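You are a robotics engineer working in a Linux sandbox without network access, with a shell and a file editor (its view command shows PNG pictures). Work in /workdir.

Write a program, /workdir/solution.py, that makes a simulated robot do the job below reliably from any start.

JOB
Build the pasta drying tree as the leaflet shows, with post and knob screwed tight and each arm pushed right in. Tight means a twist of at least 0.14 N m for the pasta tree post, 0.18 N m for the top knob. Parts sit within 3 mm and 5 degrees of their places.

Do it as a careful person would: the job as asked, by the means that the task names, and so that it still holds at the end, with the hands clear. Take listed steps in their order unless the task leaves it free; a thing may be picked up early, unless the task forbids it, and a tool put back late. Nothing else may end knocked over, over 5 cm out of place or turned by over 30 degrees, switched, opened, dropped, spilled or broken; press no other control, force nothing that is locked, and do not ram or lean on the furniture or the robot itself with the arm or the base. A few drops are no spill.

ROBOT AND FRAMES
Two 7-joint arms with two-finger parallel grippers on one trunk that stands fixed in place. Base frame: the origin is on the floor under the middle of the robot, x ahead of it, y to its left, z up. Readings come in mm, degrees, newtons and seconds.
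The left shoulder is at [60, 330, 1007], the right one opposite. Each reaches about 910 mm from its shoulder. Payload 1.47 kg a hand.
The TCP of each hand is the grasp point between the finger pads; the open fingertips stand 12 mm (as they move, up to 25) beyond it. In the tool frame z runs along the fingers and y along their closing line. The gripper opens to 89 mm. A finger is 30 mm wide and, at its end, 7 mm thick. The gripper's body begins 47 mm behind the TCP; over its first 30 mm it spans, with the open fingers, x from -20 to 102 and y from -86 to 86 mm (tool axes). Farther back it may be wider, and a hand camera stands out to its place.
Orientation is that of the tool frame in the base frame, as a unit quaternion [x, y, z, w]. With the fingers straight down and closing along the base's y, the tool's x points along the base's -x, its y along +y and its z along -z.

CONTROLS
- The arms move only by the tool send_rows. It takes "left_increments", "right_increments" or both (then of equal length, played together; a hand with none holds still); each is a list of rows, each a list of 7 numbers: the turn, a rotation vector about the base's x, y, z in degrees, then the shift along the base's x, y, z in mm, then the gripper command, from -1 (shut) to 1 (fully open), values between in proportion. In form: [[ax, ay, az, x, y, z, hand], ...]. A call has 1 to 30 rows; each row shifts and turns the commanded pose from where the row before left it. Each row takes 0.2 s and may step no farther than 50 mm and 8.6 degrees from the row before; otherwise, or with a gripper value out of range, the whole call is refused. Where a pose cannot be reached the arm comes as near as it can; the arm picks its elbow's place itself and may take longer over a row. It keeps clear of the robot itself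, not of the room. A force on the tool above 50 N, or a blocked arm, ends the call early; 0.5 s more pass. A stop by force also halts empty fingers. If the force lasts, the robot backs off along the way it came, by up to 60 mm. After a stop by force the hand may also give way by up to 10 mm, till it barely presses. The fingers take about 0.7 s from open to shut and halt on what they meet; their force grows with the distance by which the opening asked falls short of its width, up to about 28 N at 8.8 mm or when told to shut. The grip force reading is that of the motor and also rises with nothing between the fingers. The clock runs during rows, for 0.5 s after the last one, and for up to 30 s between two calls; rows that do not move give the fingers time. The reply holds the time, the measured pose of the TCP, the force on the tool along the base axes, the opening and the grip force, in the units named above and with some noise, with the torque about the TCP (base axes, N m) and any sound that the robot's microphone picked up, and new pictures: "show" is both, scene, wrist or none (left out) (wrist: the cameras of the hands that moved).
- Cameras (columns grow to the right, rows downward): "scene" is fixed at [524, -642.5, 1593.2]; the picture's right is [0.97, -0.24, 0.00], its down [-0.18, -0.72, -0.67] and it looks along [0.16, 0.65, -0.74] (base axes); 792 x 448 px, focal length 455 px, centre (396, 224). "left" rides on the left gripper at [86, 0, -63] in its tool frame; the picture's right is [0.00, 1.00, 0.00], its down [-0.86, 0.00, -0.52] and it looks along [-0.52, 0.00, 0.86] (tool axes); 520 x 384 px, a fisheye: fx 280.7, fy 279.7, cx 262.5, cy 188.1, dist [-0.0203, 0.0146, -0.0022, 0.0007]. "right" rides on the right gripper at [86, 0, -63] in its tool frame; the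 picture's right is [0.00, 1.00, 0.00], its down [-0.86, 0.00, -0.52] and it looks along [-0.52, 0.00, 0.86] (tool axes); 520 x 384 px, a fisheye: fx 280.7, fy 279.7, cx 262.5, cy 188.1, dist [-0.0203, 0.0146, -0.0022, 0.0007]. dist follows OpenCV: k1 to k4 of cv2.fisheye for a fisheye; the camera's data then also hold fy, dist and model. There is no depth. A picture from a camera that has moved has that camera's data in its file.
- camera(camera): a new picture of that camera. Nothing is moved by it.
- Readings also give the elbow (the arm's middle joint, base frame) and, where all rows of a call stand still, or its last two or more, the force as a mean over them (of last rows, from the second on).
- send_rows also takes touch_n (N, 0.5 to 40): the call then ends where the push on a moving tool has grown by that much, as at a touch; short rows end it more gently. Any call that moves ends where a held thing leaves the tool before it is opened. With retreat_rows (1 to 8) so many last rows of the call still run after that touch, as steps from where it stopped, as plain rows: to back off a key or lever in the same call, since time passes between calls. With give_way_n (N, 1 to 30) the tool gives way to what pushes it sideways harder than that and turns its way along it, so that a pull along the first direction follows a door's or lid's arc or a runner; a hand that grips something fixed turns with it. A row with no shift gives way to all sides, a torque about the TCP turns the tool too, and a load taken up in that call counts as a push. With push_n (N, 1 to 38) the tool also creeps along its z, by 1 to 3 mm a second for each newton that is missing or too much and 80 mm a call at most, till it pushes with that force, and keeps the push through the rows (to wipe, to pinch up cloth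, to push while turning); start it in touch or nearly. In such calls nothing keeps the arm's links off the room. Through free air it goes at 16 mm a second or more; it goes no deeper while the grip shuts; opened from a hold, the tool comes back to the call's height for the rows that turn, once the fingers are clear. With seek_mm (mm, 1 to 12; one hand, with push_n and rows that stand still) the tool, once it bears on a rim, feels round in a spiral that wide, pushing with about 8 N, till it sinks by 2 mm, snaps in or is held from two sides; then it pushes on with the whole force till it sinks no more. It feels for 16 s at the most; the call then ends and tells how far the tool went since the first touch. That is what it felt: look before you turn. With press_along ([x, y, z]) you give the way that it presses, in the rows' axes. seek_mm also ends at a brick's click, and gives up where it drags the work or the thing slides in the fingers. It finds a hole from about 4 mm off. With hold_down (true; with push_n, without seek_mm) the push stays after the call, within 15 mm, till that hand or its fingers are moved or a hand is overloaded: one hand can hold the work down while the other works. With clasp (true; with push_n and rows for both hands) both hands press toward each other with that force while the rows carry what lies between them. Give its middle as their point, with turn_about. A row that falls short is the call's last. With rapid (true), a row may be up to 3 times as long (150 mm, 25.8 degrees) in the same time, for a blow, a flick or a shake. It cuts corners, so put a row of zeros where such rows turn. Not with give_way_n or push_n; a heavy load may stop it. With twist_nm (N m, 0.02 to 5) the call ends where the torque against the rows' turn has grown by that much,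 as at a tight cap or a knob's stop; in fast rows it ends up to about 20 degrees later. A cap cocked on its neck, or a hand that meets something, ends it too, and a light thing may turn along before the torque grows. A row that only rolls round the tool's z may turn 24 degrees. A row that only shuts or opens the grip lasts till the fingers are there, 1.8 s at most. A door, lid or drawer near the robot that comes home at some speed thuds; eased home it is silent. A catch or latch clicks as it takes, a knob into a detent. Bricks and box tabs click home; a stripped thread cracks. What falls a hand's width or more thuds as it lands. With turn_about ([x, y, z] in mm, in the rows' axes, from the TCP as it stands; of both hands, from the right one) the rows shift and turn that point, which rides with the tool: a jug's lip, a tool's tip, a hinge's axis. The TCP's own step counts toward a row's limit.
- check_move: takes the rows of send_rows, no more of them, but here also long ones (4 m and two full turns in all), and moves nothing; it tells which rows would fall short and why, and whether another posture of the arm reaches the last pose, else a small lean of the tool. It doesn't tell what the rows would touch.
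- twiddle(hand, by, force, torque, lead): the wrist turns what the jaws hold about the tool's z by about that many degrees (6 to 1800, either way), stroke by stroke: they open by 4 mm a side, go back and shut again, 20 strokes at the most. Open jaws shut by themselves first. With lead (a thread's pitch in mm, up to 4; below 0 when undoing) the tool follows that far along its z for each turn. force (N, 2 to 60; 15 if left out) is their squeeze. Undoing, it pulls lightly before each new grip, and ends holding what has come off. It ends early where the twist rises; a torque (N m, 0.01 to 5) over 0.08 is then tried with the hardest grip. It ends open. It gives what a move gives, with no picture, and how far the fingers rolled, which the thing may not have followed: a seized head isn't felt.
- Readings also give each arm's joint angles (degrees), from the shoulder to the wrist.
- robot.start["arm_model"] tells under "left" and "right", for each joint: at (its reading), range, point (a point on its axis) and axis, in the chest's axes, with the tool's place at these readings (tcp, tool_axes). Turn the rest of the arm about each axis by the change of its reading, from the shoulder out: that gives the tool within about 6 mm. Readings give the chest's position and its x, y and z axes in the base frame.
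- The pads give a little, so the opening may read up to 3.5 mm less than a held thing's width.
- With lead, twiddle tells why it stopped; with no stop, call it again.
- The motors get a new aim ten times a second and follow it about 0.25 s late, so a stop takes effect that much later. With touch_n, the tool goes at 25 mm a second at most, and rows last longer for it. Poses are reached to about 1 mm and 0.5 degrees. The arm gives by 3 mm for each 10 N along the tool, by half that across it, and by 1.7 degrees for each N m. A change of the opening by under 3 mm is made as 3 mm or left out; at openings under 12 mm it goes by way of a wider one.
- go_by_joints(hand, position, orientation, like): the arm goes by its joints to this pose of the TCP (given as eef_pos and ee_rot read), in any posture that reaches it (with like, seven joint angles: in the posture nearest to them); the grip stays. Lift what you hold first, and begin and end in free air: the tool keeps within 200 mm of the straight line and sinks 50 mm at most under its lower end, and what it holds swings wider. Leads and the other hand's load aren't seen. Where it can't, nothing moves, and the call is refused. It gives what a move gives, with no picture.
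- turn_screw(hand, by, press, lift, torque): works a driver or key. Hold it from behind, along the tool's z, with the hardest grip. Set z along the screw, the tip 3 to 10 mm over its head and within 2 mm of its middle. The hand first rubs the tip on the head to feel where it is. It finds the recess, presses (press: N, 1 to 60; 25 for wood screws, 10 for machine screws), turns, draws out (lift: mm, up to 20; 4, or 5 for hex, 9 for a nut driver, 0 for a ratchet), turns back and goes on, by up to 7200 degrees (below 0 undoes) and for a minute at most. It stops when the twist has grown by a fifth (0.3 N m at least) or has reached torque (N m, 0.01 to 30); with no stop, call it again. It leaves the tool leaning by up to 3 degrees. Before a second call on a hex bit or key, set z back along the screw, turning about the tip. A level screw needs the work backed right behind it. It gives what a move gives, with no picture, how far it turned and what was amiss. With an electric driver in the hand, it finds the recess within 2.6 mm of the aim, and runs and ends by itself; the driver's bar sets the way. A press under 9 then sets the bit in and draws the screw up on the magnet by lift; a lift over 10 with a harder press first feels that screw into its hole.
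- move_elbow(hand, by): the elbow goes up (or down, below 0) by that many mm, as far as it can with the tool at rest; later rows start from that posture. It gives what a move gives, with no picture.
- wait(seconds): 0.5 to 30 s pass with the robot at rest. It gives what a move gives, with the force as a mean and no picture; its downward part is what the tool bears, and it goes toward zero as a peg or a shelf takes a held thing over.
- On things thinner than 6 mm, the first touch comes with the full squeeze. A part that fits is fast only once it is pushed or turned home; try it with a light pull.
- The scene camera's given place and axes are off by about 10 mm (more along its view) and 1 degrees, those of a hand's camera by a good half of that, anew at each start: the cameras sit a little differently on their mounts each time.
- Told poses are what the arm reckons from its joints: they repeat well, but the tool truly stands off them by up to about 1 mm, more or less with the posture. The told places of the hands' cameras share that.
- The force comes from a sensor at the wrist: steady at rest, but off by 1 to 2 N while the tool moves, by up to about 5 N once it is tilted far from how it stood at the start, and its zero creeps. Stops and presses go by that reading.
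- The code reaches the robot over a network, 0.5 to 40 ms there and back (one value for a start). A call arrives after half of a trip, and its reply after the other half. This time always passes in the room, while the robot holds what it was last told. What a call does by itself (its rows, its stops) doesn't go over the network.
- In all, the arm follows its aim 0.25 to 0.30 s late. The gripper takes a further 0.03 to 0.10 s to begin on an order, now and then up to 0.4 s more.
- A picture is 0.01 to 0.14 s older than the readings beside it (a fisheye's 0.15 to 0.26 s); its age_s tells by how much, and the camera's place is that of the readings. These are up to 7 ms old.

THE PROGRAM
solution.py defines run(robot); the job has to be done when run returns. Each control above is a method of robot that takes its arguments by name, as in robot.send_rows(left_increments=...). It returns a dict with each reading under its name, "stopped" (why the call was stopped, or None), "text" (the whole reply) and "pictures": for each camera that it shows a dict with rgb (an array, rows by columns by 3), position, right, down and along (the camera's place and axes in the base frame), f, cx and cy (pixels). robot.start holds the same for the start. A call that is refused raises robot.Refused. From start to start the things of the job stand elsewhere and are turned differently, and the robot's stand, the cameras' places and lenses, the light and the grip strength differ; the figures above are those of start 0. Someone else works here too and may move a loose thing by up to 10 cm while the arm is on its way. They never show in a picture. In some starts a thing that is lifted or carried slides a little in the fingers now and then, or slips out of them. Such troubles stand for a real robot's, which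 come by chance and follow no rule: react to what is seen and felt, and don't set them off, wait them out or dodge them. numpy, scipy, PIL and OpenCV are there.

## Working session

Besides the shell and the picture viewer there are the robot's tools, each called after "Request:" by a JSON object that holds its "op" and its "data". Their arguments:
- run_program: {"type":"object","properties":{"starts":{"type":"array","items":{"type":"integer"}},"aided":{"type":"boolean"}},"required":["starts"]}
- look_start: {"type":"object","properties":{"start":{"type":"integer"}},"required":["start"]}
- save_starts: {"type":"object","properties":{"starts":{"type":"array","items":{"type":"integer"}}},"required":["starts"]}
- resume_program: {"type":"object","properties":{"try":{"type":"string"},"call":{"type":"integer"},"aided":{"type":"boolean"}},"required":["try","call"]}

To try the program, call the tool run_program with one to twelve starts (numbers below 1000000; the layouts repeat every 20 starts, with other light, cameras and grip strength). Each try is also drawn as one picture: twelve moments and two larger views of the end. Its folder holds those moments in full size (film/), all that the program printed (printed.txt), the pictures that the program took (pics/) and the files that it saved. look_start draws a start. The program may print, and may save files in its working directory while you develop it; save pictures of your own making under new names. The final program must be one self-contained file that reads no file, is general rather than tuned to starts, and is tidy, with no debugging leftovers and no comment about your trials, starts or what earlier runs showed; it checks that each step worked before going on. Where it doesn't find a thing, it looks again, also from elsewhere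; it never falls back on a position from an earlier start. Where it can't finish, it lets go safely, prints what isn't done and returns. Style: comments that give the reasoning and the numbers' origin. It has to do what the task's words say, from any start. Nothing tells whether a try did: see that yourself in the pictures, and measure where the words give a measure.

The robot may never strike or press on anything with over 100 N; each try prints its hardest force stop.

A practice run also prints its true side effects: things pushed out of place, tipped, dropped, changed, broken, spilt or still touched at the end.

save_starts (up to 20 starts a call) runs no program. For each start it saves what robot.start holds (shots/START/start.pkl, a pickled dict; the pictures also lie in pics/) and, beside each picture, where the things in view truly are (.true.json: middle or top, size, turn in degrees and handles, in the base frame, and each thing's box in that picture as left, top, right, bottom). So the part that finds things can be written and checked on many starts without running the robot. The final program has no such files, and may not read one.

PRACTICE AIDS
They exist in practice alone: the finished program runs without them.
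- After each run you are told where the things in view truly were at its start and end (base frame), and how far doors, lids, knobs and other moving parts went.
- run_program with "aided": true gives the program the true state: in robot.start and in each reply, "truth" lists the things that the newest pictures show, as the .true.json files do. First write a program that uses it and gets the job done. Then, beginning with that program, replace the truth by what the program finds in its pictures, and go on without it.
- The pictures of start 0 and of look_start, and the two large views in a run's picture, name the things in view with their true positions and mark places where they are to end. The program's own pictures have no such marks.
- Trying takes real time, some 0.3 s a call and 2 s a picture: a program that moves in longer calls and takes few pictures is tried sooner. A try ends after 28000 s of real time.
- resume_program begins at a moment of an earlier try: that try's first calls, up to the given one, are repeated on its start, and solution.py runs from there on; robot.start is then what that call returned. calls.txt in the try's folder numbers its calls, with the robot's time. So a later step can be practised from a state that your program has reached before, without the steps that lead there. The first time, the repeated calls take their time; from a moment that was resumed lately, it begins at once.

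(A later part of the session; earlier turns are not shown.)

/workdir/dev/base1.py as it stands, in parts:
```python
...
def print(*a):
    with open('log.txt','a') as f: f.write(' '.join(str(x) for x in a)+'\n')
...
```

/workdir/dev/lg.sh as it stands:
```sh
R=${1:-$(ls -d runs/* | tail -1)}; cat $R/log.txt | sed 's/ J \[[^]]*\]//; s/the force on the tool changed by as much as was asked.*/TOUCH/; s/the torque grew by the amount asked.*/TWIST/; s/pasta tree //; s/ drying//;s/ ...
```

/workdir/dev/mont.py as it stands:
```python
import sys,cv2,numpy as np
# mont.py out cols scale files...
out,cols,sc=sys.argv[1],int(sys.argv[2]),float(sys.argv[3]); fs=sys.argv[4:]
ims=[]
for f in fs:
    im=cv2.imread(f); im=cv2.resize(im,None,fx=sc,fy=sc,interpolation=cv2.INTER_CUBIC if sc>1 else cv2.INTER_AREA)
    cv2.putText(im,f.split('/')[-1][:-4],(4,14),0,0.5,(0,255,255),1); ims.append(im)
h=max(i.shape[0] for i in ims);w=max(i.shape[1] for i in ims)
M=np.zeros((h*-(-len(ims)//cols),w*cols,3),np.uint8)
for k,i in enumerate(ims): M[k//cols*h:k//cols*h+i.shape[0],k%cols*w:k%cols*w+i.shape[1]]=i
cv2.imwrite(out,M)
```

Request:
{"op": "run_program", "data": {"starts": [1,2,3,4,5,6], "aided": true}}

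```text
start 1: the program ran to its end; ended at 181 s after 153 calls; force stops 0; side effects: none; picture: runs/016_start1/film.png
truly, at the start (base frame, mm): pasta tree foot middle [724.0, 62.0, 761.0], turned -99.0 degrees; six-sided hub middle [646.0, -181.0, 757.0], turned -90.0 degrees; long drying arm middle [744.0, 474.0, 761.0], turned -2.0 degrees; long drying arm middle [743.0, 439.0, 761.0], turned -2.0 degrees; long drying arm middle [741.0, 404.0, 761.0], turned -2.0 degrees; long drying arm middle [740.0, 369.0, 761.0], turned -2.0 degrees; long drying arm middle [739.0, 334.0, 761.0], turned -2.0 degrees; long drying arm middle [738.0, 299.0, 761.0], turned -2.0 degrees; square hub middle [746.0, -180.0, 757.0], turned -90.0 degrees; short drying arm middle [682.0, -276.0, 761.0], turned 0.0 degrees; short drying arm middle [682.0, -311.0, 761.0], turned 0.0 degrees; short drying arm middle [683.0, -346.0, 761.0], turned 0.0 degrees; short drying arm middle [683.0, -381.0, 761.0], turned 0.0 degrees; spacer sleeve middle [841.0, -179.0, 766.0], turned -90.0 degrees; pasta tree post middle [736.0, 253.0, 766.0], turned -92.0 degrees; top knob middle [842.0, -269.0, 761.0], turned -90.0 degrees
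truly, at the end (base frame, mm): pasta tree foot middle [724.0, 62.0, 761.0], turned -99.0 degrees; six-sided hub middle [646.0, -182.0, 757.0], turned -90.0 degrees; long drying arm middle [744.0, 474.0, 761.0], turned -2.0 degrees; long drying arm middle [743.0, 439.0, 761.0], turned -2.0 degrees; long drying arm middle [742.0, 403.0, 761.0], turned -2.0 degrees; long drying arm middle [740.0, 369.0, 761.0], turned -2.0 degrees; long drying arm middle [739.0, 334.0, 761.0], turned -2.0 degrees; long drying arm middle [738.0, 299.0, 761.0], turned -2.0 degrees; square hub middle [746.0, -181.0, 757.0], turned -90.0 degrees; short drying arm middle [682.0, -277.0, 761.0], turned 0.0 degrees; short drying arm middle [682.0, -311.0, 761.0], turned 0.0 degrees; short drying arm middle [683.0, -346.0, 761.0], turned 0.0 degrees; short drying arm middle [683.0, -381.0, 761.0], turned 0.0 degrees; spacer sleeve middle [841.0, -181.0, 766.0], turned -91.0 degrees; pasta tree post middle [737.0, 253.0, 766.0], turned -92.0 degrees; top knob middle [842.0, -270.0, 761.0], turned -90.0 degrees

start 2: the program ran to its end; ended at 181 s after 153 calls; force stops 0; side effects: none; picture: runs/016_start2/film.png
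truly, at the start (base frame, mm): pasta tree foot middle [689.0, 38.0, 761.0], turned -92.0 degrees; six-sided hub middle [595.0, -165.0, 757.0], turned -90.0 degrees; long drying arm middle [679.0, 480.0, 761.0], turned 4.0 degrees; long drying arm middle [682.0, 445.0, 761.0], turned 4.0 degrees; long drying arm middle [685.0, 410.0, 761.0], turned 4.0 degrees; long drying arm middle [687.0, 375.0, 761.0], turned 4.0 degrees; long drying arm middle [690.0, 341.0, 761.0], turned 4.0 degrees; long drying arm middle [692.0, 306.0, 761.0], turned 4.0 degrees; square hub middle [695.0, -165.0, 757.0], turned -90.0 degrees; short drying arm middle [630.0, -261.0, 761.0], turned 0.0 degrees; short drying arm middle [630.0, -296.0, 761.0], turned 0.0 degrees; short drying arm middle [630.0, -331.0, 761.0], turned 0.0 degrees; short drying arm middle [630.0, -366.0, 761.0], turned 0.0 degrees; spacer sleeve middle [790.0, -165.0, 766.0], turned -90.0 degrees; pasta tree post middle [696.0, 260.0, 766.0], turned -86.0 degrees; top knob middle [790.0, -255.0, 761.0], turned -90.0 degrees
truly, at the end (base frame, mm): pasta tree foot middle [689.0, 38.0, 761.0], turned -92.0 degrees; six-sided hub middle [595.0, -166.0, 757.0], turned -90.0 degrees; long drying arm middle [679.0, 480.0, 761.0], turned 4.0 degrees; long drying arm middle [682.0, 445.0, 761.0], turned 4.0 degrees; long drying arm middle [685.0, 410.0, 761.0], turned 4.0 degrees; long drying arm middle [687.0, 376.0, 761.0], turned 4.0 degrees; long drying arm middle [690.0, 341.0, 761.0], turned 4.0 degrees; long drying arm middle [692.0, 306.0, 761.0], turned 4.0 degrees; square hub middle [695.0, -165.0, 757.0], turned -90.0 degrees; short drying arm middle [630.0, -261.0, 761.0], turned 0.0 degrees; short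 drying arm middle [630.0, -296.0, 761.0], turned 0.0 degrees; short drying arm middle [630.0, -331.0, 761.0], turned 0.0 degrees; short drying arm middle [630.0, -366.0, 761.0], turned 0.0 degrees; spacer sleeve middle [790.0, -166.0, 766.0], turned -91.0 degrees; pasta tree post middle [696.0, 260.0, 766.0], turned -86.0 degrees; top knob middle [790.0, -255.0, 761.0], turned -91.0 degrees

start 3: the program ran to its end; ended at 185 s after 153 calls; force stops 0; side effects: none; picture: runs/016_start3/film.png
truly, at the start (base frame, mm): pasta tree foot middle [691.0, 39.0, 761.0], turned 16.0 degrees; six-sided hub middle [589.0, -173.0, 757.0], turned -87.0 degrees; long drying arm middle [687.0, 485.0, 761.0], turned -1.0 degrees; long drying arm middle [686.0, 450.0, 761.0], turned -1.0 degrees; long drying arm middle [686.0, 415.0, 761.0], turned -1.0 degrees; long drying arm middle [685.0, 380.0, 761.0], turned -1.0 degrees; long drying arm middle [685.0, 345.0, 761.0], turned -1.0 degrees; long drying arm middle [684.0, 310.0, 761.0], turned -1.0 degrees; square hub middle [689.0, -167.0, 757.0], turned -87.0 degrees; short drying arm middle [630.0, -266.0, 761.0], turned 3.0 degrees; short drying arm middle [632.0, -301.0, 761.0], turned 3.0 degrees; short drying arm middle [634.0, -336.0, 761.0], turned 3.0 degrees; short drying arm middle [636.0, -371.0, 761.0], turned 3.0 degrees; spacer sleeve middle [784.0, -161.0, 766.0], turned -87.0 degrees; pasta tree post middle [683.0, 264.0, 766.0], turned -91.0 degrees; top knob middle [789.0, -251.0, 761.0], turned -87.0 degrees
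truly, at the end (base frame, mm): pasta tree foot middle [691.0, 39.0, 761.0], turned 16.0 degrees; six-sided hub middle [589.0, -174.0, 757.0], turned -87.0 degrees; long drying arm middle [687.0, 487.0, 761.0], turned -1.0 degrees; long drying arm middle [686.0, 452.0, 761.0], turned -1.0 degrees; long drying arm middle [685.0, 417.0, 761.0], turned -1.0 degrees; long drying arm middle [685.0, 382.0, 761.0], turned -1.0 degrees; long drying arm middle [684.0, 347.0, 761.0], turned -1.0 degrees; long drying arm middle [684.0, 312.0, 761.0], turned -1.0 degrees; square hub middle [689.0, -168.0, 757.0], turned -87.0 degrees; short drying arm middle [630.0, -267.0, 761.0], turned 3.0 degrees; short drying arm middle [632.0, -302.0, 761.0], turned 3.0 degrees; short drying arm middle [638.0, -335.0, 761.0], turned 3.0 degrees; short drying arm middle [636.0, -372.0, 761.0], turned 3.0 degrees; spacer sleeve middle [730.0, -247.0, 757.0], turned -23.0 degrees; pasta tree post middle [683.0, 266.0, 766.0], turned -91.0 degrees; top knob middle [789.0, -252.0, 761.0], turned -90.0 degrees

start 4: the program ran to its end; ended at 184 s after 153 calls; force stops 0; side effects: none; picture: runs/016_start4/film.png
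truly, at the start (base frame, mm): pasta tree foot middle [705.0, 92.0, 761.0], turned -74.0 degrees; six-sided hub middle [592.0, -128.0, 757.0], turned -89.0 degrees; long drying arm middle [680.0, 542.0, 761.0], turned 1.0 degrees; long drying arm middle [680.0, 507.0, 761.0], turned 1.0 degrees; long drying arm middle [681.0, 472.0, 761.0], turned 1.0 degrees; long drying arm middle [681.0, 437.0, 761.0], turned 1.0 degrees; long drying arm middle [682.0, 402.0, 761.0], turned 1.0 degrees; long drying arm middle [683.0, 367.0, 761.0], turned 1.0 degrees; square hub middle [692.0, -127.0, 757.0], turned -89.0 degrees; short drying arm middle [628.0, -224.0, 761.0], turned 1.0 degrees; short drying arm middle [628.0, -259.0, 761.0], turned 1.0 degrees; short drying arm middle [628.0, -294.0, 761.0], turned 1.0 degrees; short drying arm middle [629.0, -329.0, 761.0], turned 1.0 degrees; spacer sleeve middle [787.0, -126.0, 766.0], turned -89.0 degrees; pasta tree post middle [683.0, 321.0, 766.0], turned -89.0 degrees; top knob middle [788.0, -216.0, 761.0], turned -89.0 degrees
truly, at the end (base frame, mm): pasta tree foot middle [705.0, 92.0, 761.0], turned -74.0 degrees; six-sided hub middle [575.0, -184.0, 757.0], turned -101.0 degrees; long drying arm middle [680.0, 542.0, 761.0], turned 1.0 degrees; long drying arm middle [680.0, 507.0, 761.0], turned 1.0 degrees; long drying arm middle [681.0, 472.0, 761.0], turned 1.0 degrees; long drying arm middle [681.0, 437.0, 761.0], turned 1.0 degrees; long drying arm middle [682.0, 402.0, 761.0], turned 1.0 degrees; long drying arm middle [683.0, 367.0, 761.0], turned 1.0 degrees; square hub middle [691.0, -129.0, 757.0], turned -89.0 degrees; short drying arm middle [628.0, -226.0, 761.0], turned 1.0 degrees; short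 drying arm middle [628.0, -261.0, 761.0], turned 1.0 degrees; short drying arm middle [629.0, -296.0, 761.0], turned 1.0 degrees; short drying arm middle [629.0, -331.0, 761.0], turned 1.0 degrees; spacer sleeve middle [785.0, -127.0, 766.0], turned -92.0 degrees; pasta tree post middle [683.0, 321.0, 766.0], turned -89.0 degrees; top knob middle [785.0, -222.0, 761.0], turned -88.0 degrees

start 5: the program ran to its end; ended at 180 s after 153 calls; force stops 0; side effects: none; picture: runs/016_start5/film.png
truly, at the start (base frame, mm): pasta tree foot middle [648.0, 33.0, 761.0], turned -95.0 degrees; six-sided hub middle [586.0, -176.0, 757.0], turned -90.0 degrees; long drying arm middle [686.0, 462.0, 761.0], turned 1.0 degrees; long drying arm middle [686.0, 427.0, 761.0], turned 1.0 degrees; long drying arm middle [687.0, 392.0, 761.0], turned 1.0 degrees; long drying arm middle [687.0, 357.0, 761.0], turned 1.0 degrees; long drying arm middle [688.0, 322.0, 761.0], turned 1.0 degrees; long drying arm middle [689.0, 287.0, 761.0], turned 1.0 degrees; square hub middle [686.0, -175.0, 757.0], turned -90.0 degrees; short drying arm middle [622.0, -271.0, 761.0], turned 0.0 degrees; short drying arm middle [622.0, -306.0, 761.0], turned 0.0 degrees; short drying arm middle [622.0, -341.0, 761.0], turned 0.0 degrees; short drying arm middle [623.0, -376.0, 761.0], turned 0.0 degrees; spacer sleeve middle [781.0, -174.0, 766.0], turned -90.0 degrees; pasta tree post middle [689.0, 241.0, 766.0], turned -89.0 degrees; top knob middle [782.0, -264.0, 761.0], turned -90.0 degrees
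truly, at the end (base frame, mm): pasta tree foot middle [648.0, 33.0, 761.0], turned -95.0 degrees; six-sided hub middle [585.0, -176.0, 757.0], turned -90.0 degrees; long drying arm middle [686.0, 463.0, 761.0], turned 1.0 degrees; long drying arm middle [686.0, 428.0, 761.0], turned 1.0 degrees; long drying arm middle [687.0, 393.0, 761.0], turned 1.0 degrees; long drying arm middle [687.0, 358.0, 761.0], turned 1.0 degrees; long drying arm middle [688.0, 323.0, 761.0], turned 1.0 degrees; long drying arm middle [688.0, 288.0, 761.0], turned 1.0 degrees; square hub middle [686.0, -175.0, 757.0], turned -90.0 degrees; short drying arm middle [622.0, -271.0, 761.0], turned 0.0 degrees; short drying arm middle [622.0, -306.0, 761.0], turned 0.0 degrees; short drying arm middle [622.0, -341.0, 761.0], turned 0.0 degrees; short drying arm middle [623.0, -376.0, 761.0], turned 0.0 degrees; spacer sleeve middle [781.0, -174.0, 766.0], turned -91.0 degrees; pasta tree post middle [689.0, 241.0, 766.0], turned -89.0 degrees; top knob middle [781.0, -264.0, 761.0], turned -90.0 degrees

start 6: the program ran to its end; ended at 184 s after 153 calls; force stops 0; side effects: none; picture: runs/016_start6/film.png
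truly, at the start (base frame, mm): pasta tree foot middle [733.0, -90.0, 761.0], turned -91.0 degrees; six-sided hub middle [652.0, -266.0, 757.0], turned -90.0 degrees; long drying arm middle [735.0, 389.0, 761.0], turned 2.0 degrees; long drying arm middle [736.0, 354.0, 761.0], turned 2.0 degrees; long drying arm middle [737.0, 319.0, 761.0], turned 2.0 degrees; long drying arm middle [739.0, 284.0, 761.0], turned 2.0 degrees; long drying arm middle [740.0, 249.0, 761.0], turned 2.0 degrees; long drying arm middle [741.0, 214.0, 761.0], turned 2.0 degrees; square hub middle [752.0, -265.0, 757.0], turned -90.0 degrees; short drying arm middle [687.0, -361.0, 761.0], turned 0.0 degrees; short drying arm middle [687.0, -396.0, 761.0], turned 0.0 degrees; short drying arm middle [687.0, -431.0, 761.0], turned 0.0 degrees; short drying arm middle [687.0, -466.0, 761.0], turned 0.0 degrees; spacer sleeve middle [847.0, -265.0, 766.0], turned -90.0 degrees; pasta tree post middle [742.0, 168.0, 766.0], turned -88.0 degrees; top knob middle [847.0, -355.0, 761.0], turned -90.0 degrees
truly, at the end (base frame, mm): pasta tree foot middle [733.0, -90.0, 761.0], turned -91.0 degrees; six-sided hub middle [652.0, -266.0, 757.0], turned -90.0 degrees; long drying arm middle [735.0, 390.0, 761.0], turned 2.0 degrees; long drying arm middle [736.0, 355.0, 761.0], turned 2.0 degrees; long drying arm middle [738.0, 319.0, 761.0], turned 2.0 degrees; long drying arm middle [739.0, 285.0, 761.0], turned 2.0 degrees; long drying arm middle [740.0, 250.0, 761.0], turned 2.0 degrees; long drying arm middle [741.0, 215.0, 761.0], turned 2.0 degrees; square hub middle [751.0, -264.0, 757.0], turned -90.0 degrees; short drying arm middle [686.0, -360.0, 761.0], turned 0.0 degrees; short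 drying arm middle [687.0, -396.0, 761.0], turned 0.0 degrees; short drying arm middle [687.0, -430.0, 761.0], turned 0.0 degrees; short drying arm middle [687.0, -466.0, 761.0], turned 0.0 degrees; spacer sleeve middle [847.0, -265.0, 766.0], turned -91.0 degrees; pasta tree post middle [742.0, 169.0, 766.0], turned -88.0 degrees; top knob middle [847.0, -355.0, 761.0], turned -91.0 degrees
```

```bash
cd /workdir; for r in runs/01[6-9]* runs/02*; do echo $r; grep -E "MOVED|ERR|rel|heard|stopped|leant" $r/log.txt | cut -c1-50,150-400; done
```

```text
runs/016_start1
   rel [30.53 -0.45  9.5 ] was [30.  0.  8.]
   rel [-10.    -0.25  11.71] was [-10.28   1.    
   rel [-7.28 -0.07  8.65] was [-6.53  1.22  8.88]
   rel [-11.25  -0.23  11.71] was [-10.28   0.    
   rel [-9.8  -0.19 11.49] was [-9.84  0.97 11.32]
   rel [-8.58  0.3   9.51] was [-7.71  0.    9.19]
   rel [-7.94  0.57 10.44] was [-6.95 -0.03  9.83]
   rel [-8.53 -0.5   8.77] was [-7.71  0.    9.19]
   rel [-8.42 -0.84  9.64] was [-7.71  0.    9.19]
runs/016_start2
   rel [30.1  -0.01  8.42] was [30.07 -1.    8.  ]
   rel [-10.91   0.19  12.39] was [-10.28   1.    
   rel [-8.01 -0.23  8.55] was [-7.27  0.97  8.26]
   rel [-10.9   -0.91  11.87] was [-10.28   0.    
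   rel [-10.37  -0.58  11.27] was [-9.44 -0.97 11.
   rel [-8.1   0.35  9.91] was [-7.71  0.    9.19]
   rel [-8.97 -0.21  9.57] was [-7.71  0.    9.19]
   rel [-8.9  -0.03  9.25] was [-7.71  0.    9.19]
   rel [-8.99 -0.26  9.16] was [-7.71  0.    9.19]
runs/016_start3
   rel [31.47 -1.42  8.01] was [29.98 -1.    8.  ]
   rel [-11.85   0.43  12.12] was [-10.28   0.    
   rel [-7.9   0.66  7.86] was [-7.27  0.97  8.26]
   rel [-11.26  -0.02  11.7 ] was [-10.28   0.    
   rel [-10.56   0.57  10.47] was [-9.64  0.   11.
   rel [-8.89 -1.52  9.39] was [-7.73 -1.    9.18]
   rel [-9.04 -1.54  9.13] was [-8.49 -0.98  8.54]
   rel [-8.23  0.17  8.89] was [-7.75  1.    9.16]
 r at [ 634.4 -336.3  833.6] e [ 0.4 -0.3  0.6] a 16] t 173.8 stopped in row 3 (right hand): the held thing left the tool; the commanded pose is now the measured one
   rel [-130.24    0.7   193.64] was [-7.75  1.   
runs/016_start4
   rel [29.22 -0.56  8.83] was [30. -0.  8.]
MOVED LATE six
   rel [-148.77   25.67  183.24] was [-16.12  18.7
   rel [-9.64  0.52  6.38] was [-8.75  0.45  7.02]
   rel [-10.91   0.6   11.33] was [-10.28   0.    
 r at [ 788.2 -217.4  834.7] e [ 0.2  0.6 -1.3] a ] t 112.3 stopped in row 3 (right hand): the held thing left the tool; the commanded pose is now the measured one
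   rel [-132.76    7.08  195.62] was [-9.84  0.97 
   rel [-9.02  0.22 10.44] was [-7.71  0.    9.19]
   rel [-8.65 -0.01  9.84] was [-7.71  0.    9.19]
   rel [-7.91 -0.29  9.16] was [-7.71  0.    9.19]
   rel [-8.84  0.5  10.99] was [-7.71  0.    9.19]
runs/016_start5
   rel [29.53  0.1   9.12] was [30.02 -1.    8.  ]
   rel [-11.02  -0.01  12.95] was [-10.28   0.    
   rel [-8.07 -0.29  9.41] was [-7.07  0.    8.43]
   rel [-10.67   0.15  12.72] was [-10.28   0.    
   rel [-9.88  0.16 11.82] was [-9.64  0.   11.49]
   rel [-9.66 -0.22  8.99] was [-8.48 -0.02  8.55]
   rel [-9.66 -0.04  8.87] was [-7.71  0.    9.19]
   rel [-7.32 -0.32 10.17] was [-7.71  0.    9.19]
   rel [-7.82  0.28 10.14] was [-7.71  0.    9.19]
runs/016_start6
   rel [30.4  -0.13  8.61] was [30.03 -1.    8.  ]
   rel [-10.52   0.13  12.32] was [-10.28   0.    
   rel [-7.31 -0.09  8.75] was [-7.07  0.    8.43]
   rel [-10.34  -0.64  11.44] was [-10.28  -1.    
   rel [-9.71 -0.23 10.91] was [-8.8  -0.97 10.89]
   rel [-7.42 -0.48  9.57] was [-7.71  0.    9.19]
   rel [-7.92  0.24 10.59] was [-6.92 -0.96  9.86]
   rel [-8.67 -0.8   8.78] was [-7.71 -1.    9.19]
   rel [-8.21 -0.66  9.17] was [-7.71 -1.    9.19]
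runs/02*grep: runs/02*/log.txt: No such file or directory
```

```bash
cd /workdir; bash dev/lg.sh runs/016_start4 | grep -n -A14 "T before six" | cut -c1-230; bash dev/lg.sh runs/016_start4 | grep -A14 "T before top" | cut -c1-230; echo; bash dev/lg.sh runs/016_start3 | grep -A16 "T before spacer" | cut -c1-230;  bash dev/lg.sh runs/016_start3 | tail -14| cut -c1-230; python3 dev/mont.py v/a.png 4 0.9 runs/016_start4/{j1six_h0,j1six_g,j4knob_g,j4knob_u}.png runs/016_start3/{j2spacer_u,j3square_h0,j8short_g,j8short_u}.png
```

```text
34:  T before six-sided hub [592, -128, 757] -89.0 0
35- r at [ 593.2 -128.   843.6] e [1.2 0.  0.6] a [-0.1  0.  -0.2] F [-0.1, -0.3, -0.3] T [0.02, -0.09, 0] gap 80.0 0.0 t 62.0
36-  T hover six-sided hub [592, -128, 757] -89.0 0
37- r at [ 598.5 -135.4  786.3] e [ 6.5 -7.4 13.3] a [-0.9 -1.  -1.1] F [-1.4, -9.6, 22.5] T [-0.97, 0.04, -0.07] gap 84.8 11.7 t 63.8
38-grip r at [ 596.9 -124.5  782. ] e [4.9 3.5 9. ] a [ 0.6 -0.9 -0.3] F [2.7, 1.5, 11.6] T [0.1, 0.01, -0.02] gap 28.4 20.2 t 69.3
39-  T grip six-sided hub [578, -147, 765] -90.0 20
40-MOVED LATE six
41- r at [ 592.2 -128.   832.1] e [ 0.2  0.  -0.9] a [ 0.  -0.1 -0.1] F [0.1, -0.2, -0.4] T [0.02, -0.08, 0] gap 28.4 19.8 t 70.5
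42- r at [ 572.5 -127.9  992.8] e [ 0.5  0.1 -0.2] a [ 0.2 -0.1 -0.2] F [-0.6, -0.3, -0.3] T [0.03, -0.15, 0.01] gap 28.4 19.8 t 72.0
43- r at [ 572.8 -127.6  993. ] e [0.8 0.4 0. ] a [ 0.1 -0.2 -0.1] F [-0.3, -0.3, -0.5] T [0.03, -0.13, 0] gap 28.4 20.4 t 73.2
44-  T up six-sided hub [578, -153, 757] -90.0 0
45-   rel [-148.77   25.67  183.24] was [-16.12  18.75  -3.08]
46- r at [ 592.8 -127.3  832.8] e [ 0.8  0.7 -0.2] a [ 0.2 -0.2 -0.1] F [-0.2, -0.2, 0] T [0.01, -0.08, 0] gap 28.4 20.6 t 74.7
47- r at [ 593.3 -125.6  779.2] e [1.3 2.4 5.2] a [ 0.4 -0.5 -0.1] F [-2.2, 0.7, 8.7] T [0.05, 0.03, -0.01] gap 28.4 19.7 t 76.3
48-grip r at [ 592.8 -123.4  779.4] e [0.8 4.6 5.4] a [ 0.6 -0.5  0.1] F [-0.4, 2.7, 0.7] T [0.03, -0.05, -0.02] gap 81.2 0.1 t 77.9
  T before top knob [788, -218, 761] -89.0 0
 r at [ 788.2 -216.8  846.6] e [0.2 1.2 0.6] a [ 0.2 -0.2 -0. ] F [0.1, 0.2, 0] T [0.01, -0.05, -0.03] gap 56.4 0.0 t 107.9
  T hover top knob [788, -218, 761] -89.0 0
 r at [ 789.2 -218.4  776. ] e [ 1.2 -0.4  0. ] a [ 0.2 -0.2 -0. ] F [0, -0.1, 0] T [0.01, -0.05, -0.01] gap 56.4 0.1 t 109.7
grip r at [ 789.  -218.4  775.7] e [ 1.  -0.4 -0.3] a [ 0.2 -0.2 -0. ] F [0.1, -0.2, 0] T [0.03, -0.05, 0] gap 32.4 27.9 t 111.2
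  T grip top knob [788, -219, 761] -91.0 0
 r at [ 788.2 -217.4  834.7] e [ 0.2  0.6 -1.3] a [ 0.2 -0.1 -0. ] F [-0.2, -0.6, 0.1] T [0.06, -0.07, 0.02] gap 0.0 22.5 t 112.3 stopped in row 3 (right hand): the held thing left the tool; the commanded pose is now the measured 
 r at [ 767.6 -218.1  995.7] e [-0.4 -0.1 -0.3] a [ 0.1 -0.1 -0.2] F [0.1, -0.2, -0.3] T [0.01, -0.06, -0.01] gap 0.0 22.7 t 113.9
 r at [ 768.1 -218.2  996.1] e [ 0.1 -0.2  0.1] a [ 0.2 -0.2 -0. ] F [-0.2, -0.2, -0.3] T [0.03, -0.1, -0.01] gap 0.0 22.7 t 115.0
  T up top knob [794, -218, 761] -90.0 0
   rel [-132.76    7.08  195.62] was [-9.84  0.97 11.32]
 r at [ 788.8 -218.7  837.8] e [ 0.8 -0.7  1.8] a [ 0.3 -0.3 -0.1] F [0.1, 0.1, -0.3] T [0, -0.1, -0.02] gap 0.0 22.8 t 116.6
 r at [ 795.7 -216.3  807.9] e [ 7.7  1.7 30.9] a [ 0.6 -2.8 -0.1] F [-4, -0.4, 29.1] T [0.1, -0.16, 0.01] gap 0.0 22.3 t 118.2
grip r at [ 788.3 -217.8  777.6] e [0.3 0.2 0.6] a [ 0.  -0.1  0.1] F [-0.2, 0, -0.2] T [0, -0.09, -0.02] gap 56.4 0.0 t 119.3
 r at [ 787.9 -217.3  847.4] e [-0.1  0.7  0.4] a [ 0.  -0.1  0.1] F [0.1, -0.3, 0.4] T [0.03, -0.03, 0] gap 56.4 0.0 t 120.4

  T before spacer sleeve [784, -161, 766] -87.0 0
 r at [ 785.  -161.5  847.2] e [ 1.  -0.5 -0.8] a [0.  0.1 0.1] F [-1.1, -0.1, 0.8] T [-0.01, -0.06, -0.02] gap 50.4 0.2 t 73.7
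  T hover spacer sleeve [784, -161, 766] -87.0 0
 r at [ 785.6 -161.8  778.5] e [ 1.6 -0.8  0.5] a [-0.   0.   0.2] F [-1.2, -0.2, 0.6] T [0, -0.08, -0.01] gap 50.4 0.1 t 75.3
grip r at [ 784.8 -161.4  778.2] e [ 0.8 -0.4  0.2] a [-0.   0.   0.2] F [-0.7, -0.6, 1] T [0.03, -0.06, 0.01] gap 27.2 24.2 t 76.2
  T grip spacer sleeve [784, -162, 767] -87.0 0
 r at [ 784.9 -161.   837.9] e [ 0.9 -0.  -0.1] a [-0.   0.   0.2] F [-0.9, -0.2, 0.4] T [0.02, -0.06, 0] gap 27.2 24.4 t 77.6
 r at [ 765.  -161.   997.6] e [ 1.  -0.  -0.4] a [-0.   0.1  0.2] F [-0.9, -0.2, 0.6] T [0.02, -0.03, 0] gap 27.2 24.1 t 79.2
 r at [ 764.8 -161.1  998.1] e [ 0.8 -0.1  0.1] a [-0.   0.   0.2] F [-0.7, -0.3, 0.8] T [0.02, 0, 0.02] gap 27.2 23.8 t 80.3
  T up spacer sleeve [764, -162, 987] -87.0 0
   rel [-7.9   0.66  7.86] was [-7.27  0.97  8.26]
 r at [ 785.4 -160.5  839.9] e [1.4 0.5 1.9] a [ 0.1 -0.2  0.1] F [-1.3, -0.6, 0.6] T [0.05, -0.09, 0.02] gap 27.2 23.7 t 81.9
 r at [ 784.9 -160.7  779.5] e [0.9 0.3 0.5] a [-0.   0.   0.2] F [-1, -0.2, 0.3] T [0.01, -0.09, -0.01] gap 27.2 23.8 t 83.5
grip r at [ 784.8 -160.7  779.4] e [0.8 0.3 0.4] a [-0.   0.   0.2] F [-0.9, -0.2, 0.6] T [0.01, -0.05, 0] gap 49.9 0.0 t 84.7
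 r at [ 784.9 -161.1  849.2] e [ 0.9 -0.1  0.2] a [-0.   0.   0.2] F [-1, -0.2, 0.5] T [0.01, -0.08, -0.01] gap 49.9 0.1 t 85.8
  T before square hub [689, -167, 757] -87.0 0
 r at [ 689.7 -167.7  843.1] e [ 0.7 -0.7  0.1] a [0.2 0.1 0.1] F [-1.1, -0.5, 0.8] T [0.05, -0.05, 0.04] gap 78.1 0.1 t 87.1
  T hover short arm [634, -336, 761] 3.0 11
 r at [ 634.6 -336.8  773.6] e [ 0.6 -0.8  0.6] a [0.1 0.1 0.2] F [-1.1, -0.3, 0.6] T [0.03, -0.06, 0.03] gap 24.0 0.1 t 171.5
grip r at [ 634.5 -336.6  773.4] e [ 0.5 -0.6  0.4] a [0.  0.1 0.3] F [-1.2, 0.2, 0.8] T [0.02, -0.05, 0.03] gap 9.6 24.5 t 172.4
  T grip short arm [634, -337, 761] 3.0 11
 r at [ 634.4 -336.3  833.6] e [ 0.4 -0.3  0.6] a [0.  0.1 0.3] F [-1.1, -0.1, 1] T [0, -0.05, 0.01] gap 0.0 19.7 t 173.8 stopped in row 3 (right hand): the held thing left the tool; the commanded pose is now the measured one
 r at [ 613.6 -335.2  993. ] e [-0.4  0.8  0. ] a [0.1 0.1 0.2] F [-1.2, -0.5, 0.8] T [0.04, -0.05, 0.04] gap 0.0 19.9 t 175.4
 r at [ 613.8 -335.9  993.1] e [-0.2  0.1  0.1] a [0.1 0.1 0.2] F [-1.3, -0.1, 0.8] T [0.02, -0.07, 0.02] gap 0.0 19.4 t 176.6
  T up short arm [638, -335, 761] 3.0 17
   rel [-130.24    0.7   193.64] was [-7.75  1.    9.16]
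 r at [ 634.3 -335.9  833.1] e [0.3 0.1 0.1] a [0.  0.1 0.3] F [-1.2, 0.1, 1] T [-0.03, -0.04, -0.01] gap 0.0 19.3 t 178.2
 r at [ 636.4 -336.8  793.4] e [ 2.4 -0.8 19.4] a [-0.3 -1.3  0.2] F [-11.3, -1, 31] T [0.01, 0.12, 0.01] gap 0.0 18.0 t 179.7
grip r at [ 637.7 -337.3  794. ] e [ 3.7 -1.3 20. ] a [-0.2 -1.3  0.1] F [-1.4, -0.3, 1.1] T [0.02, -0.05, 0.03] gap 24.0 0.1 t 181.9
 r at [ 633.7 -336.3  844.3] e [-0.3 -0.3  0.3] a [-0.  -0.   0.2] F [-1, -0.1, 0.5] T [0.01, -0.06, 0] gap 24.0 0.1 t 183.0
 r at [ 519.3 -330.   999.7] e [-0.7  0.  -0.3] a [-0.1 -0.2 -0. ] F [-1.4, 0, 0.3] T [0.01, -0.15, 0] gap 24.0 0.2 t 184.8
```

View /workdir/v/a.png

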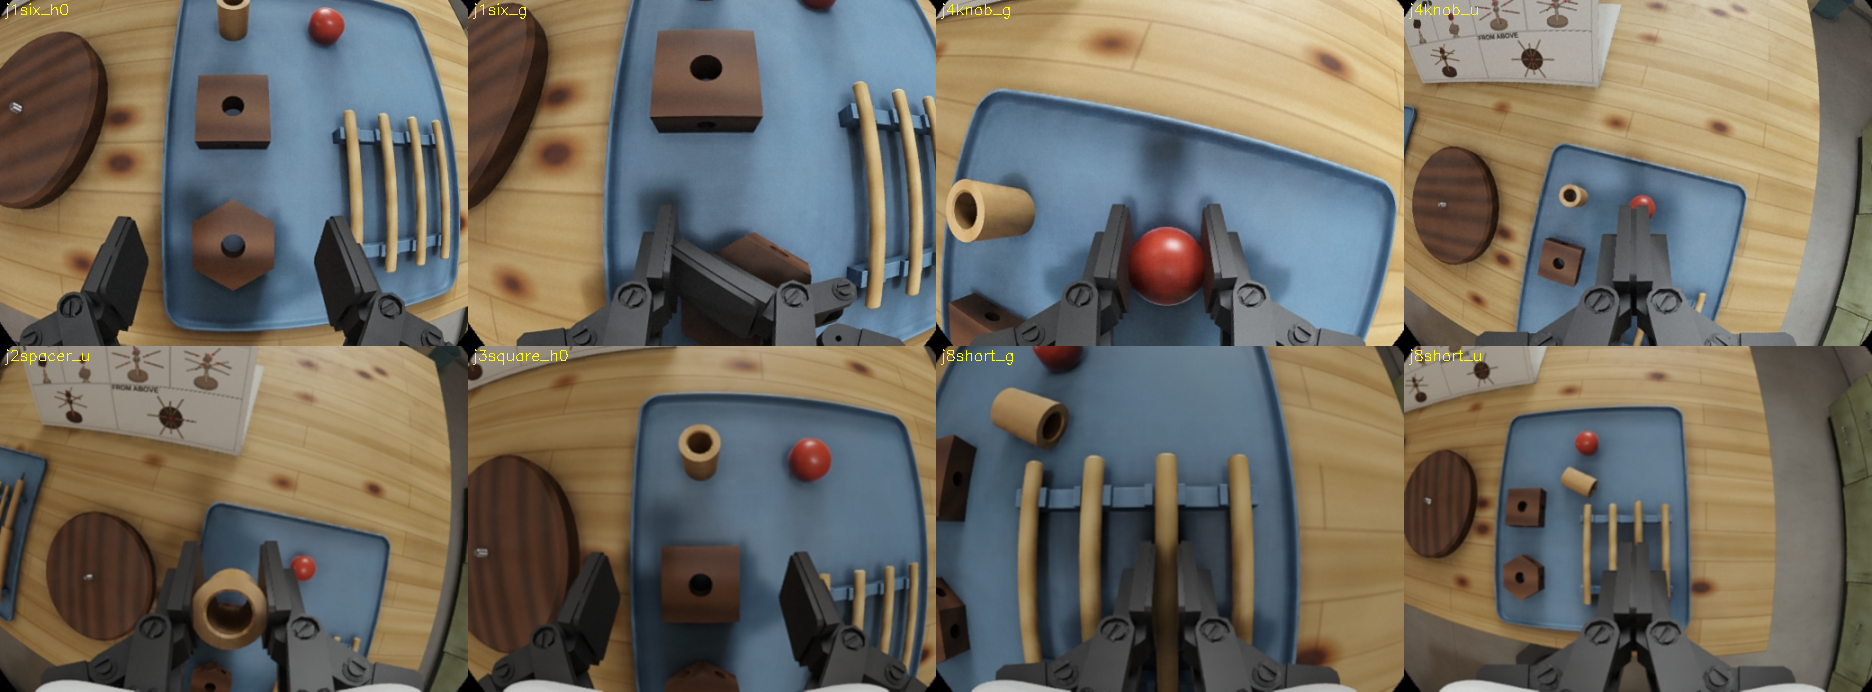

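```bash
cd /workdir; python3 - <<'EOF'
import pickle,glob,os
for r,n in (('016_start3','spacer'),('016_start4','six')):
  fs=sorted(glob.glob(f'runs/{r}/*.pkl'))
  L=[]
  for f in fs:
    if 'start.pkl' in f: continue
    d=pickle.load(open(f,'rb'))
    L.append((d['last']['time'],os.path.basename(f),[(x['centre'],x['yaw'],x['tilt']) for x in d['truth'] if n in x['name']]))
  for l in sorted(L): 
    if l[2]: print(r,*l)
EOF
bash dev/lg.sh runs/016_start3 | grep -A32 "T before square" | cut -c1-200; cat runs/016_start4/printed.txt | head; head -c 600 runs/016_start4/calls.txt
```

```text
016_start3 8.6 cl0.pkl [([784.0, -161.0, 766.0], -87.0, 0)]
016_start3 10.8 cl1.pkl [([784.0, -161.0, 766.0], -87.0, 0)]
016_start3 12.8 cl2.pkl [([784.0, -161.0, 766.0], -87.0, 0)]
016_start3 15.0 cl3.pkl [([784.0, -161.0, 766.0], -87.0, 0)]
016_start3 17.2 cl4.pkl [([784.0, -161.0, 766.0], -87.0, 0)]
016_start3 19.2 cl5.pkl [([784.0, -161.0, 766.0], -87.0, 0)]
016_start3 22.8 cr0.pkl [([784.0, -161.0, 766.0], -87.0, 0)]
016_start3 25.1 cr1.pkl [([784.0, -161.0, 766.0], -87.0, 0)]
016_start3 27.1 cr2.pkl [([784.0, -161.0, 766.0], -87.0, 0)]
016_start3 29.2 cr3.pkl [([784.0, -161.0, 766.0], -87.0, 0)]
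016_start3 31.5 cr4.pkl [([784.0, -161.0, 766.0], -87.0, 0)]
016_start3 33.5 cr5.pkl [([784.0, -161.0, 766.0], -87.0, 0)]
016_start3 37.4 j0post_h0.pkl [([784.0, -161.0, 766.0], -87.0, 0)]
016_start3 40.2 j0post_g.pkl [([784.0, -161.0, 766.0], -87.0, 0)]
016_start3 45.8 j0post_u.pkl [([784.0, -161.0, 766.0], -87.0, 0)]
016_start3 54.8 fl.pkl [([784.0, -161.0, 766.0], -87.0, 0)]
016_start3 59.4 j1six_h0.pkl [([784.0, -161.0, 766.0], -87.0, 0)]
016_start3 62.7 j1six_g.pkl [([784.0, -161.0, 766.0], -87.0, 0)]
016_start3 66.6 j1six_u.pkl [([784.0, -161.0, 766.0], -87.0, 0)]
016_start3 73.7 j2spacer_h0.pkl [([784.0, -161.0, 766.0], -87.0, 0)]
016_start3 76.2 j2spacer_g.pkl [([784.0, -162.0, 767.0], -87.0, 0)]
016_start3 80.3 j2spacer_u.pkl [([764.0, -162.0, 987.0], -87.0, 0)]
016_start3 87.1 j3square_h0.pkl [([784.0, -162.0, 766.0], -89.0, 0)]
016_start3 90.5 j3square_g.pkl [([784.0, -162.0, 766.0], -89.0, 0)]
016_start3 94.5 j3square_u.pkl [([784.0, -162.0, 766.0], -89.0, 0)]
016_start3 101.4 j4knob_h0.pkl [([730.0, -246.0, 757.0], -23.0, 90)]
016_start3 104.9 j4knob_g.pkl [([730.0, -246.0, 757.0], -23.0, 90)]
016_start3 109.1 j4knob_u.pkl [([730.0, -246.0, 757.0], -23.0, 90)]
016_start3 116.9 fr.pkl [([730.0, -246.0, 757.0], -23.0, 90)]
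016_start3 122.1 j5long_h0.pkl [([730.0, -246.0, 757.0], -23.0, 90)]
016_start3 125.1 j5long_g.pkl [([730.0, -246.0, 757.0], -23.0, 90)]
016_start3 129.0 j5long_u.pkl [([730.0, -246.0, 757.0], -23.0, 90)]
016_start3 137.5 j6long_h0.pkl [([730.0, -246.0, 757.0], -23.0, 90)]
016_start3 140.1 j6long_g.pkl [([730.0, -246.0, 757.0], -23.0, 90)]
016_start3 144.0 j6long_u.pkl [([730.0, -246.0, 757.0], -23.0, 90)]
016_start3 156.6 j7short_h0.pkl [([730.0, -246.0, 757.0], -23.0, 90)]
016_start3 159.1 j7short_g.pkl [([730.0, -246.0, 757.0], -23.0, 90)]
016_start3 163.1 j7short_u.pkl [([730.0, -246.0, 757.0], -23.0, 90)]
016_start3 169.9 j8short_h0.pkl [([730.0, -246.0, 757.0], -23.0, 90)]
016_start3 172.4 j8short_g.pkl [([730.0, -247.0, 757.0], -23.0, 90)]
016_start3 176.6 j8short_u.pkl [([730.0, -247.0, 757.0], -23.0, 90)]
016_start4 9.7 cl0.pkl [([592.0, -128.0, 757.0], -89.0, 0)]
016_start4 11.9 cl1.pkl [([592.0, -128.0, 757.0], -89.0, 0)]
016_start4 13.9 cl2.pkl [([592.0, -128.0, 757.0], -89.0, 0)]
016_start4 16.1 cl3.pkl [([592.0, -128.0, 757.0], -89.0, 0)]
016_start4 18.2 cl4.pkl [([592.0, -128.0, 757.0], -89.0, 0)]
016_start4 20.2 cl5.pkl [([592.0, -128.0, 757.0], -89.0, 0)]
016_start4 24.4 cr0.pkl [([592.0, -128.0, 757.0], -89.0, 0)]
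016_start4 26.6 cr1.pkl [([592.0, -128.0, 757.0], -89.0, 0)]
016_start4 28.6 cr2.pkl [([592.0, -128.0, 757.0], -89.0, 0)]
016_start4 30.8 cr3.pkl [([592.0, -128.0, 757.0], -89.0, 0)]
016_start4 32.9 cr4.pkl [([592.0, -128.0, 757.0], -89.0, 0)]
016_start4 34.9 cr5.pkl [([592.0, -128.0, 757.0], -89.0, 0)]
016_start4 39.0 j0post_h0.pkl [([592.0, -128.0, 757.0], -89.0, 0)]
016_start4 42.5 j0post_g.pkl [([592.0, -128.0, 757.0], -89.0, 0)]
016_start4 48.2 j0post_u.pkl [([592.0, -128.0, 757.0], -89.0, 0)]
016_start4 57.5 fl.pkl [([592.0, -128.0, 757.0], -89.0, 0)]
016_start4 62.0 j1six_h0.pkl [([592.0, -128.0, 757.0], -89.0, 0)]
016_start4 69.3 j1six_g.pkl [([578.0, -147.0, 765.0], -90.0, 20)]
016_start4 73.2 j1six_u.pkl [([578.0, -153.0, 757.0], -90.0, 0)]
016_start4 80.9 j2spacer_h0.pkl [([575.0, -184.0, 757.0], -101.0, 0)]
016_start4 83.4 j2spacer_g.pkl [([575.0, -184.0, 757.0], -101.0, 0)]
016_start4 87.3 j2spacer_u.pkl [([575.0, -184.0, 757.0], -101.0, 0)]
016_start4 94.2 j3square_h0.pkl [([575.0, -184.0, 757.0], -101.0, 0)]
016_start4 97.5 j3square_g.pkl [([575.0, -184.0, 757.0], -101.0, 0)]
016_start4 101.3 j3square_u.pkl [([575.0, -184.0, 757.0], -101.0, 0)]
016_start4 107.9 j4knob_h0.pkl [([575.0, -184.0, 757.0], -101.0, 0)]
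016_start4 111.2 j4knob_g.pkl [([575.0, -184.0, 757.0], -101.0, 0)]
016_start4 115.0 j4knob_u.pkl [([575.0, -184.0, 757.0], -101.0, 0)]
016_start4 123.0 fr.pkl [([575.0, -184.0, 757.0], -101.0, 0)]
016_start4 127.8 j5long_h0.pkl [([575.0, -184.0, 757.0], -101.0, 0)]
016_start4 130.7 j5long_g.pkl [([575.0, -184.0, 757.0], -101.0, 0)]
016_start4 134.8 j5long_u.pkl [([575.0, -184.0, 757.0], -101.0, 0)]
016_start4 141.6 j6long_h0.pkl [([575.0, -184.0, 757.0], -101.0, 0)]
016_start4 144.2 j6long_g.pkl [([575.0, -184.0, 757.0], -101.0, 0)]
016_start4 148.3 j6long_u.pkl [([575.0, -184.0, 757.0], -101.0, 0)]
016_start4 157.2 j7short_h0.pkl [([575.0, -184.0, 757.0], -101.0, 0)]
016_start4 159.9 j7short_g.pkl [([575.0, -184.0, 757.0], -101.0, 0)]
016_start4 164.1 j7short_u.pkl [([575.0, -184.0, 757.0], -101.0, 0)]
016_start4 170.8 j8short_h0.pkl [([575.0, -184.0, 757.0], -101.0, 0)]
016_start4 173.3 j8short_g.pkl [([575.0, -184.0, 757.0], -101.0, 0)]
016_start4 177.2 j8short_u.pkl [([575.0, -184.0, 757.0], -101.0, 0)]
  T before square hub [689, -167, 757] -87.0 0
 r at [ 689.7 -167.7  843.1] e [ 0.7 -0.7  0.1] a [0.2 0.1 0.1] F [-1.1, -0.5, 0.8] T [0.05, -0.05, 0.04] gap 78.1 0.1 t 87.1
  T hover square hub [689, -167, 757] -87.0 0
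 r at [ 689.8 -167.2  773. ] e [ 0.8 -0.2  0. ] a [ 0.1 -0.   0.1] F [-0.8, -0.6, 0.4] T [0.05, -0.05, 0.06] gap 78.1 0.1 t 88.7
grip r at [ 689.7 -167.1  773. ] e [ 0.7 -0.1  0. ] a [ 0.2 -0.   0.1] F [-1, 0, 0.7] T [0.01, -0.06, 0.02] gap 54.1 23.8 t 90.5
  T grip square hub [689, -167, 757] -87.0 0
 r at [ 689.6 -167.2  832.8] e [ 0.6 -0.2 -0.2] a [ 0.1  0.1 -0. ] F [-0.8, -0.1, 0.3] T [0.02, -0.03, 0] gap 54.1 24.3 t 91.8
 r at [ 669.  -167.3  992.7] e [ 0.  -0.3 -0.3] a [0.2 0.1 0.1] F [-0.8, -0.5, 0.4] T [0.05, -0.01, 0.03] gap 54.1 24.2 t 93.4
 r at [ 670.1 -168.   993.2] e [ 1.1 -1.   0.2] a [ 0.1 -0.  -0. ] F [-1.1, -0.2, 0.5] T [0.02, -0.05, 0.01] gap 54.1 23.7 t 94.5
  T up square hub [669, -168, 977] -87.0 0
   rel [-11.26  -0.02  11.7 ] was [-10.28   0.    12.26]
 r at [ 689.9 -167.2  833.2] e [ 0.9 -0.2  0.2] a [ 0.2 -0.   0.1] F [-0.9, -0.2, 0.2] T [0.02, -0.04, 0.02] gap 54.1 24.2 t 96.1
 r at [ 690.  -167.3  773.5] e [ 1.  -0.3 -0.5] a [ 0.2 -0.   0.1] F [-1, -0.5, 0.7] T [0.06, -0.01, 0.03] gap 54.1 24.0 t 97.7
grip r at [ 690.2 -166.9  774.3] e [1.2 0.1 0.3] a [ 0.2 -0.   0.1] F [-1.2, -0.2, 0.9] T [0.02, -0.06, 0] gap 78.4 0.1 t 98.7
 r at [ 689.6 -167.1  843.7] e [ 0.6 -0.1 -0.3] a [0.2 0.1 0.1] F [-1.3, -0.2, 1] T [0.02, -0.05, 0.01] gap 78.4 0.0 t 99.8
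  T before top knob [789, -251, 761] -87.0 0
 r at [ 790.  -251.2  846.4] e [ 1.  -0.2  0.4] a [-0.1 -0.   0.1] F [-0.8, -0.3, 0.4] T [0.03, -0.06, 0.01] gap 56.3 0.1 t 101.4
  T hover top knob [789, -251, 761] -87.0 0
 r at [ 790.1 -251.1  776.7] e [ 1.1 -0.1  0.7] a [-0.1 -0.1  0.1] F [-1, -0.3, 1] T [0.02, -0.04, 0.01] gap 56.3 0.2 t 103.2
grip r at [ 789.7 -251.   776.2] e [0.7 0.  0.2] a [-0.   0.  -0.1] F [-0.8, -0.6, 0.9] T [0.03, -0.02, 0.03] gap 32.8 23.7 t 104.9
  T grip top knob [789, -251, 761] -87.0 0
 r at [ 790.1 -251.5  835.7] e [ 1.1 -0.5 -0.3] a [0.  0.1 0.1] F [-1, -0.3, 0.2] T [0.02, -0.07, 0.01] gap 32.8 23.9 t 106.2
 r at [ 770.  -251.4  996. ] e [ 1.  -0.4  0. ] a [0.  0.1 0.1] F [-1.3, -0.5, 1] T [0.03, -0.05, 0.01] gap 32.8 23.8 t 108.0
 r at [ 770.2 -251.1  995.8] e [ 1.2 -0.1 -0.2] a [0.  0.1 0.1] F [-1.2, -0.5, 0.4] T [0.05, -0.09, 0.02] gap 32.8 23.4 t 109.1
  T up top knob [769, -252, 981] -87.0 0
   rel [-10.56   0.57  10.47] was [-9.64  0.   11.49]
 r at [ 789.8 -251.2  836.6] e [ 0.8 -0.2  0.6] a [-0.1  0.   0. ] F [-1.1, -0.4, 0.1] T [0.04, -0.09, 0.02] gap 32.8 23.4 t 110.7
 r at [ 789.8 -250.5  777.1] e [0.8 0.5 0.1] a [0. 0. 0.] F [-0.9, -0.3, 0.5] T [0.03, -0.04, 0.01] gap 32.8 23.6 t 112.5
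grip r at [ 789.9 -250.6  777.2] e [0.9 0.4 0.2] a [0. 0. 0.] F [-0.9, -0.5, 0.4] T [0.05, -0.07, 0.03] gap 56.0 0.0 t 113.4
 r at [ 789.3 -251.3  846.6] e [ 0.3 -0.3 -0.4] a [-0.   0.  -0.1] F [-0.8, -0.1, 0.9] T [-0.02, -0.01, -0.01] gap 56.0 0.1 t 114.5
 r at [652.1  38.7 900.7] e [ 1.1 -0.3  0.7] a [-0.1  0.3  0.3] F [-0.7, -0.3, 0.2] T [0.03, -0.06, 0] gap 88.8 0.0 t 116.9
 r at [ 520.9 -329.4 1000.6] e [0.9 0.6 0.6] a [0.  0.1 0.3] F [-1.3, -0.7, 0.5] T [0.08, -0.13, 0.04] gap 88.8 0.0 t 120.1
  T before long arm [684, 310, 761] -1.0 11
1 4.0 s go_by_joints
2 8.2 s go_by_joints
3 9.7 s send_rows
4 9.7 s camera
5 11.9 s send_rows
6 11.9 s camera
7 13.9 s send_rows
8 13.9 s camera
9 16.1 s send_rows
10 16.1 s camera
11 18.2 s send_rows
12 18.2 s camera
13 20.2 s send_rows
14 20.2 s camera
15 22.9 s send_rows
16 24.4 s send_rows
17 24.4 s camera
18 26.6 s send_rows
19 26.6 s camera
20 28.6 s send_rows
21 28.6 s camera
22 30.8 s send_rows
23 30.8 s camera
24 32.9 s send_rows
25 32.9 s camera
26 34.9 s send_rows
27 34.9 s camera
28 36.8 s send_rows
29 39.0 s send_rows
30 39.0 s camera
31 41.3 s send_rows
32 42.5 s send_rows
33 42.
```

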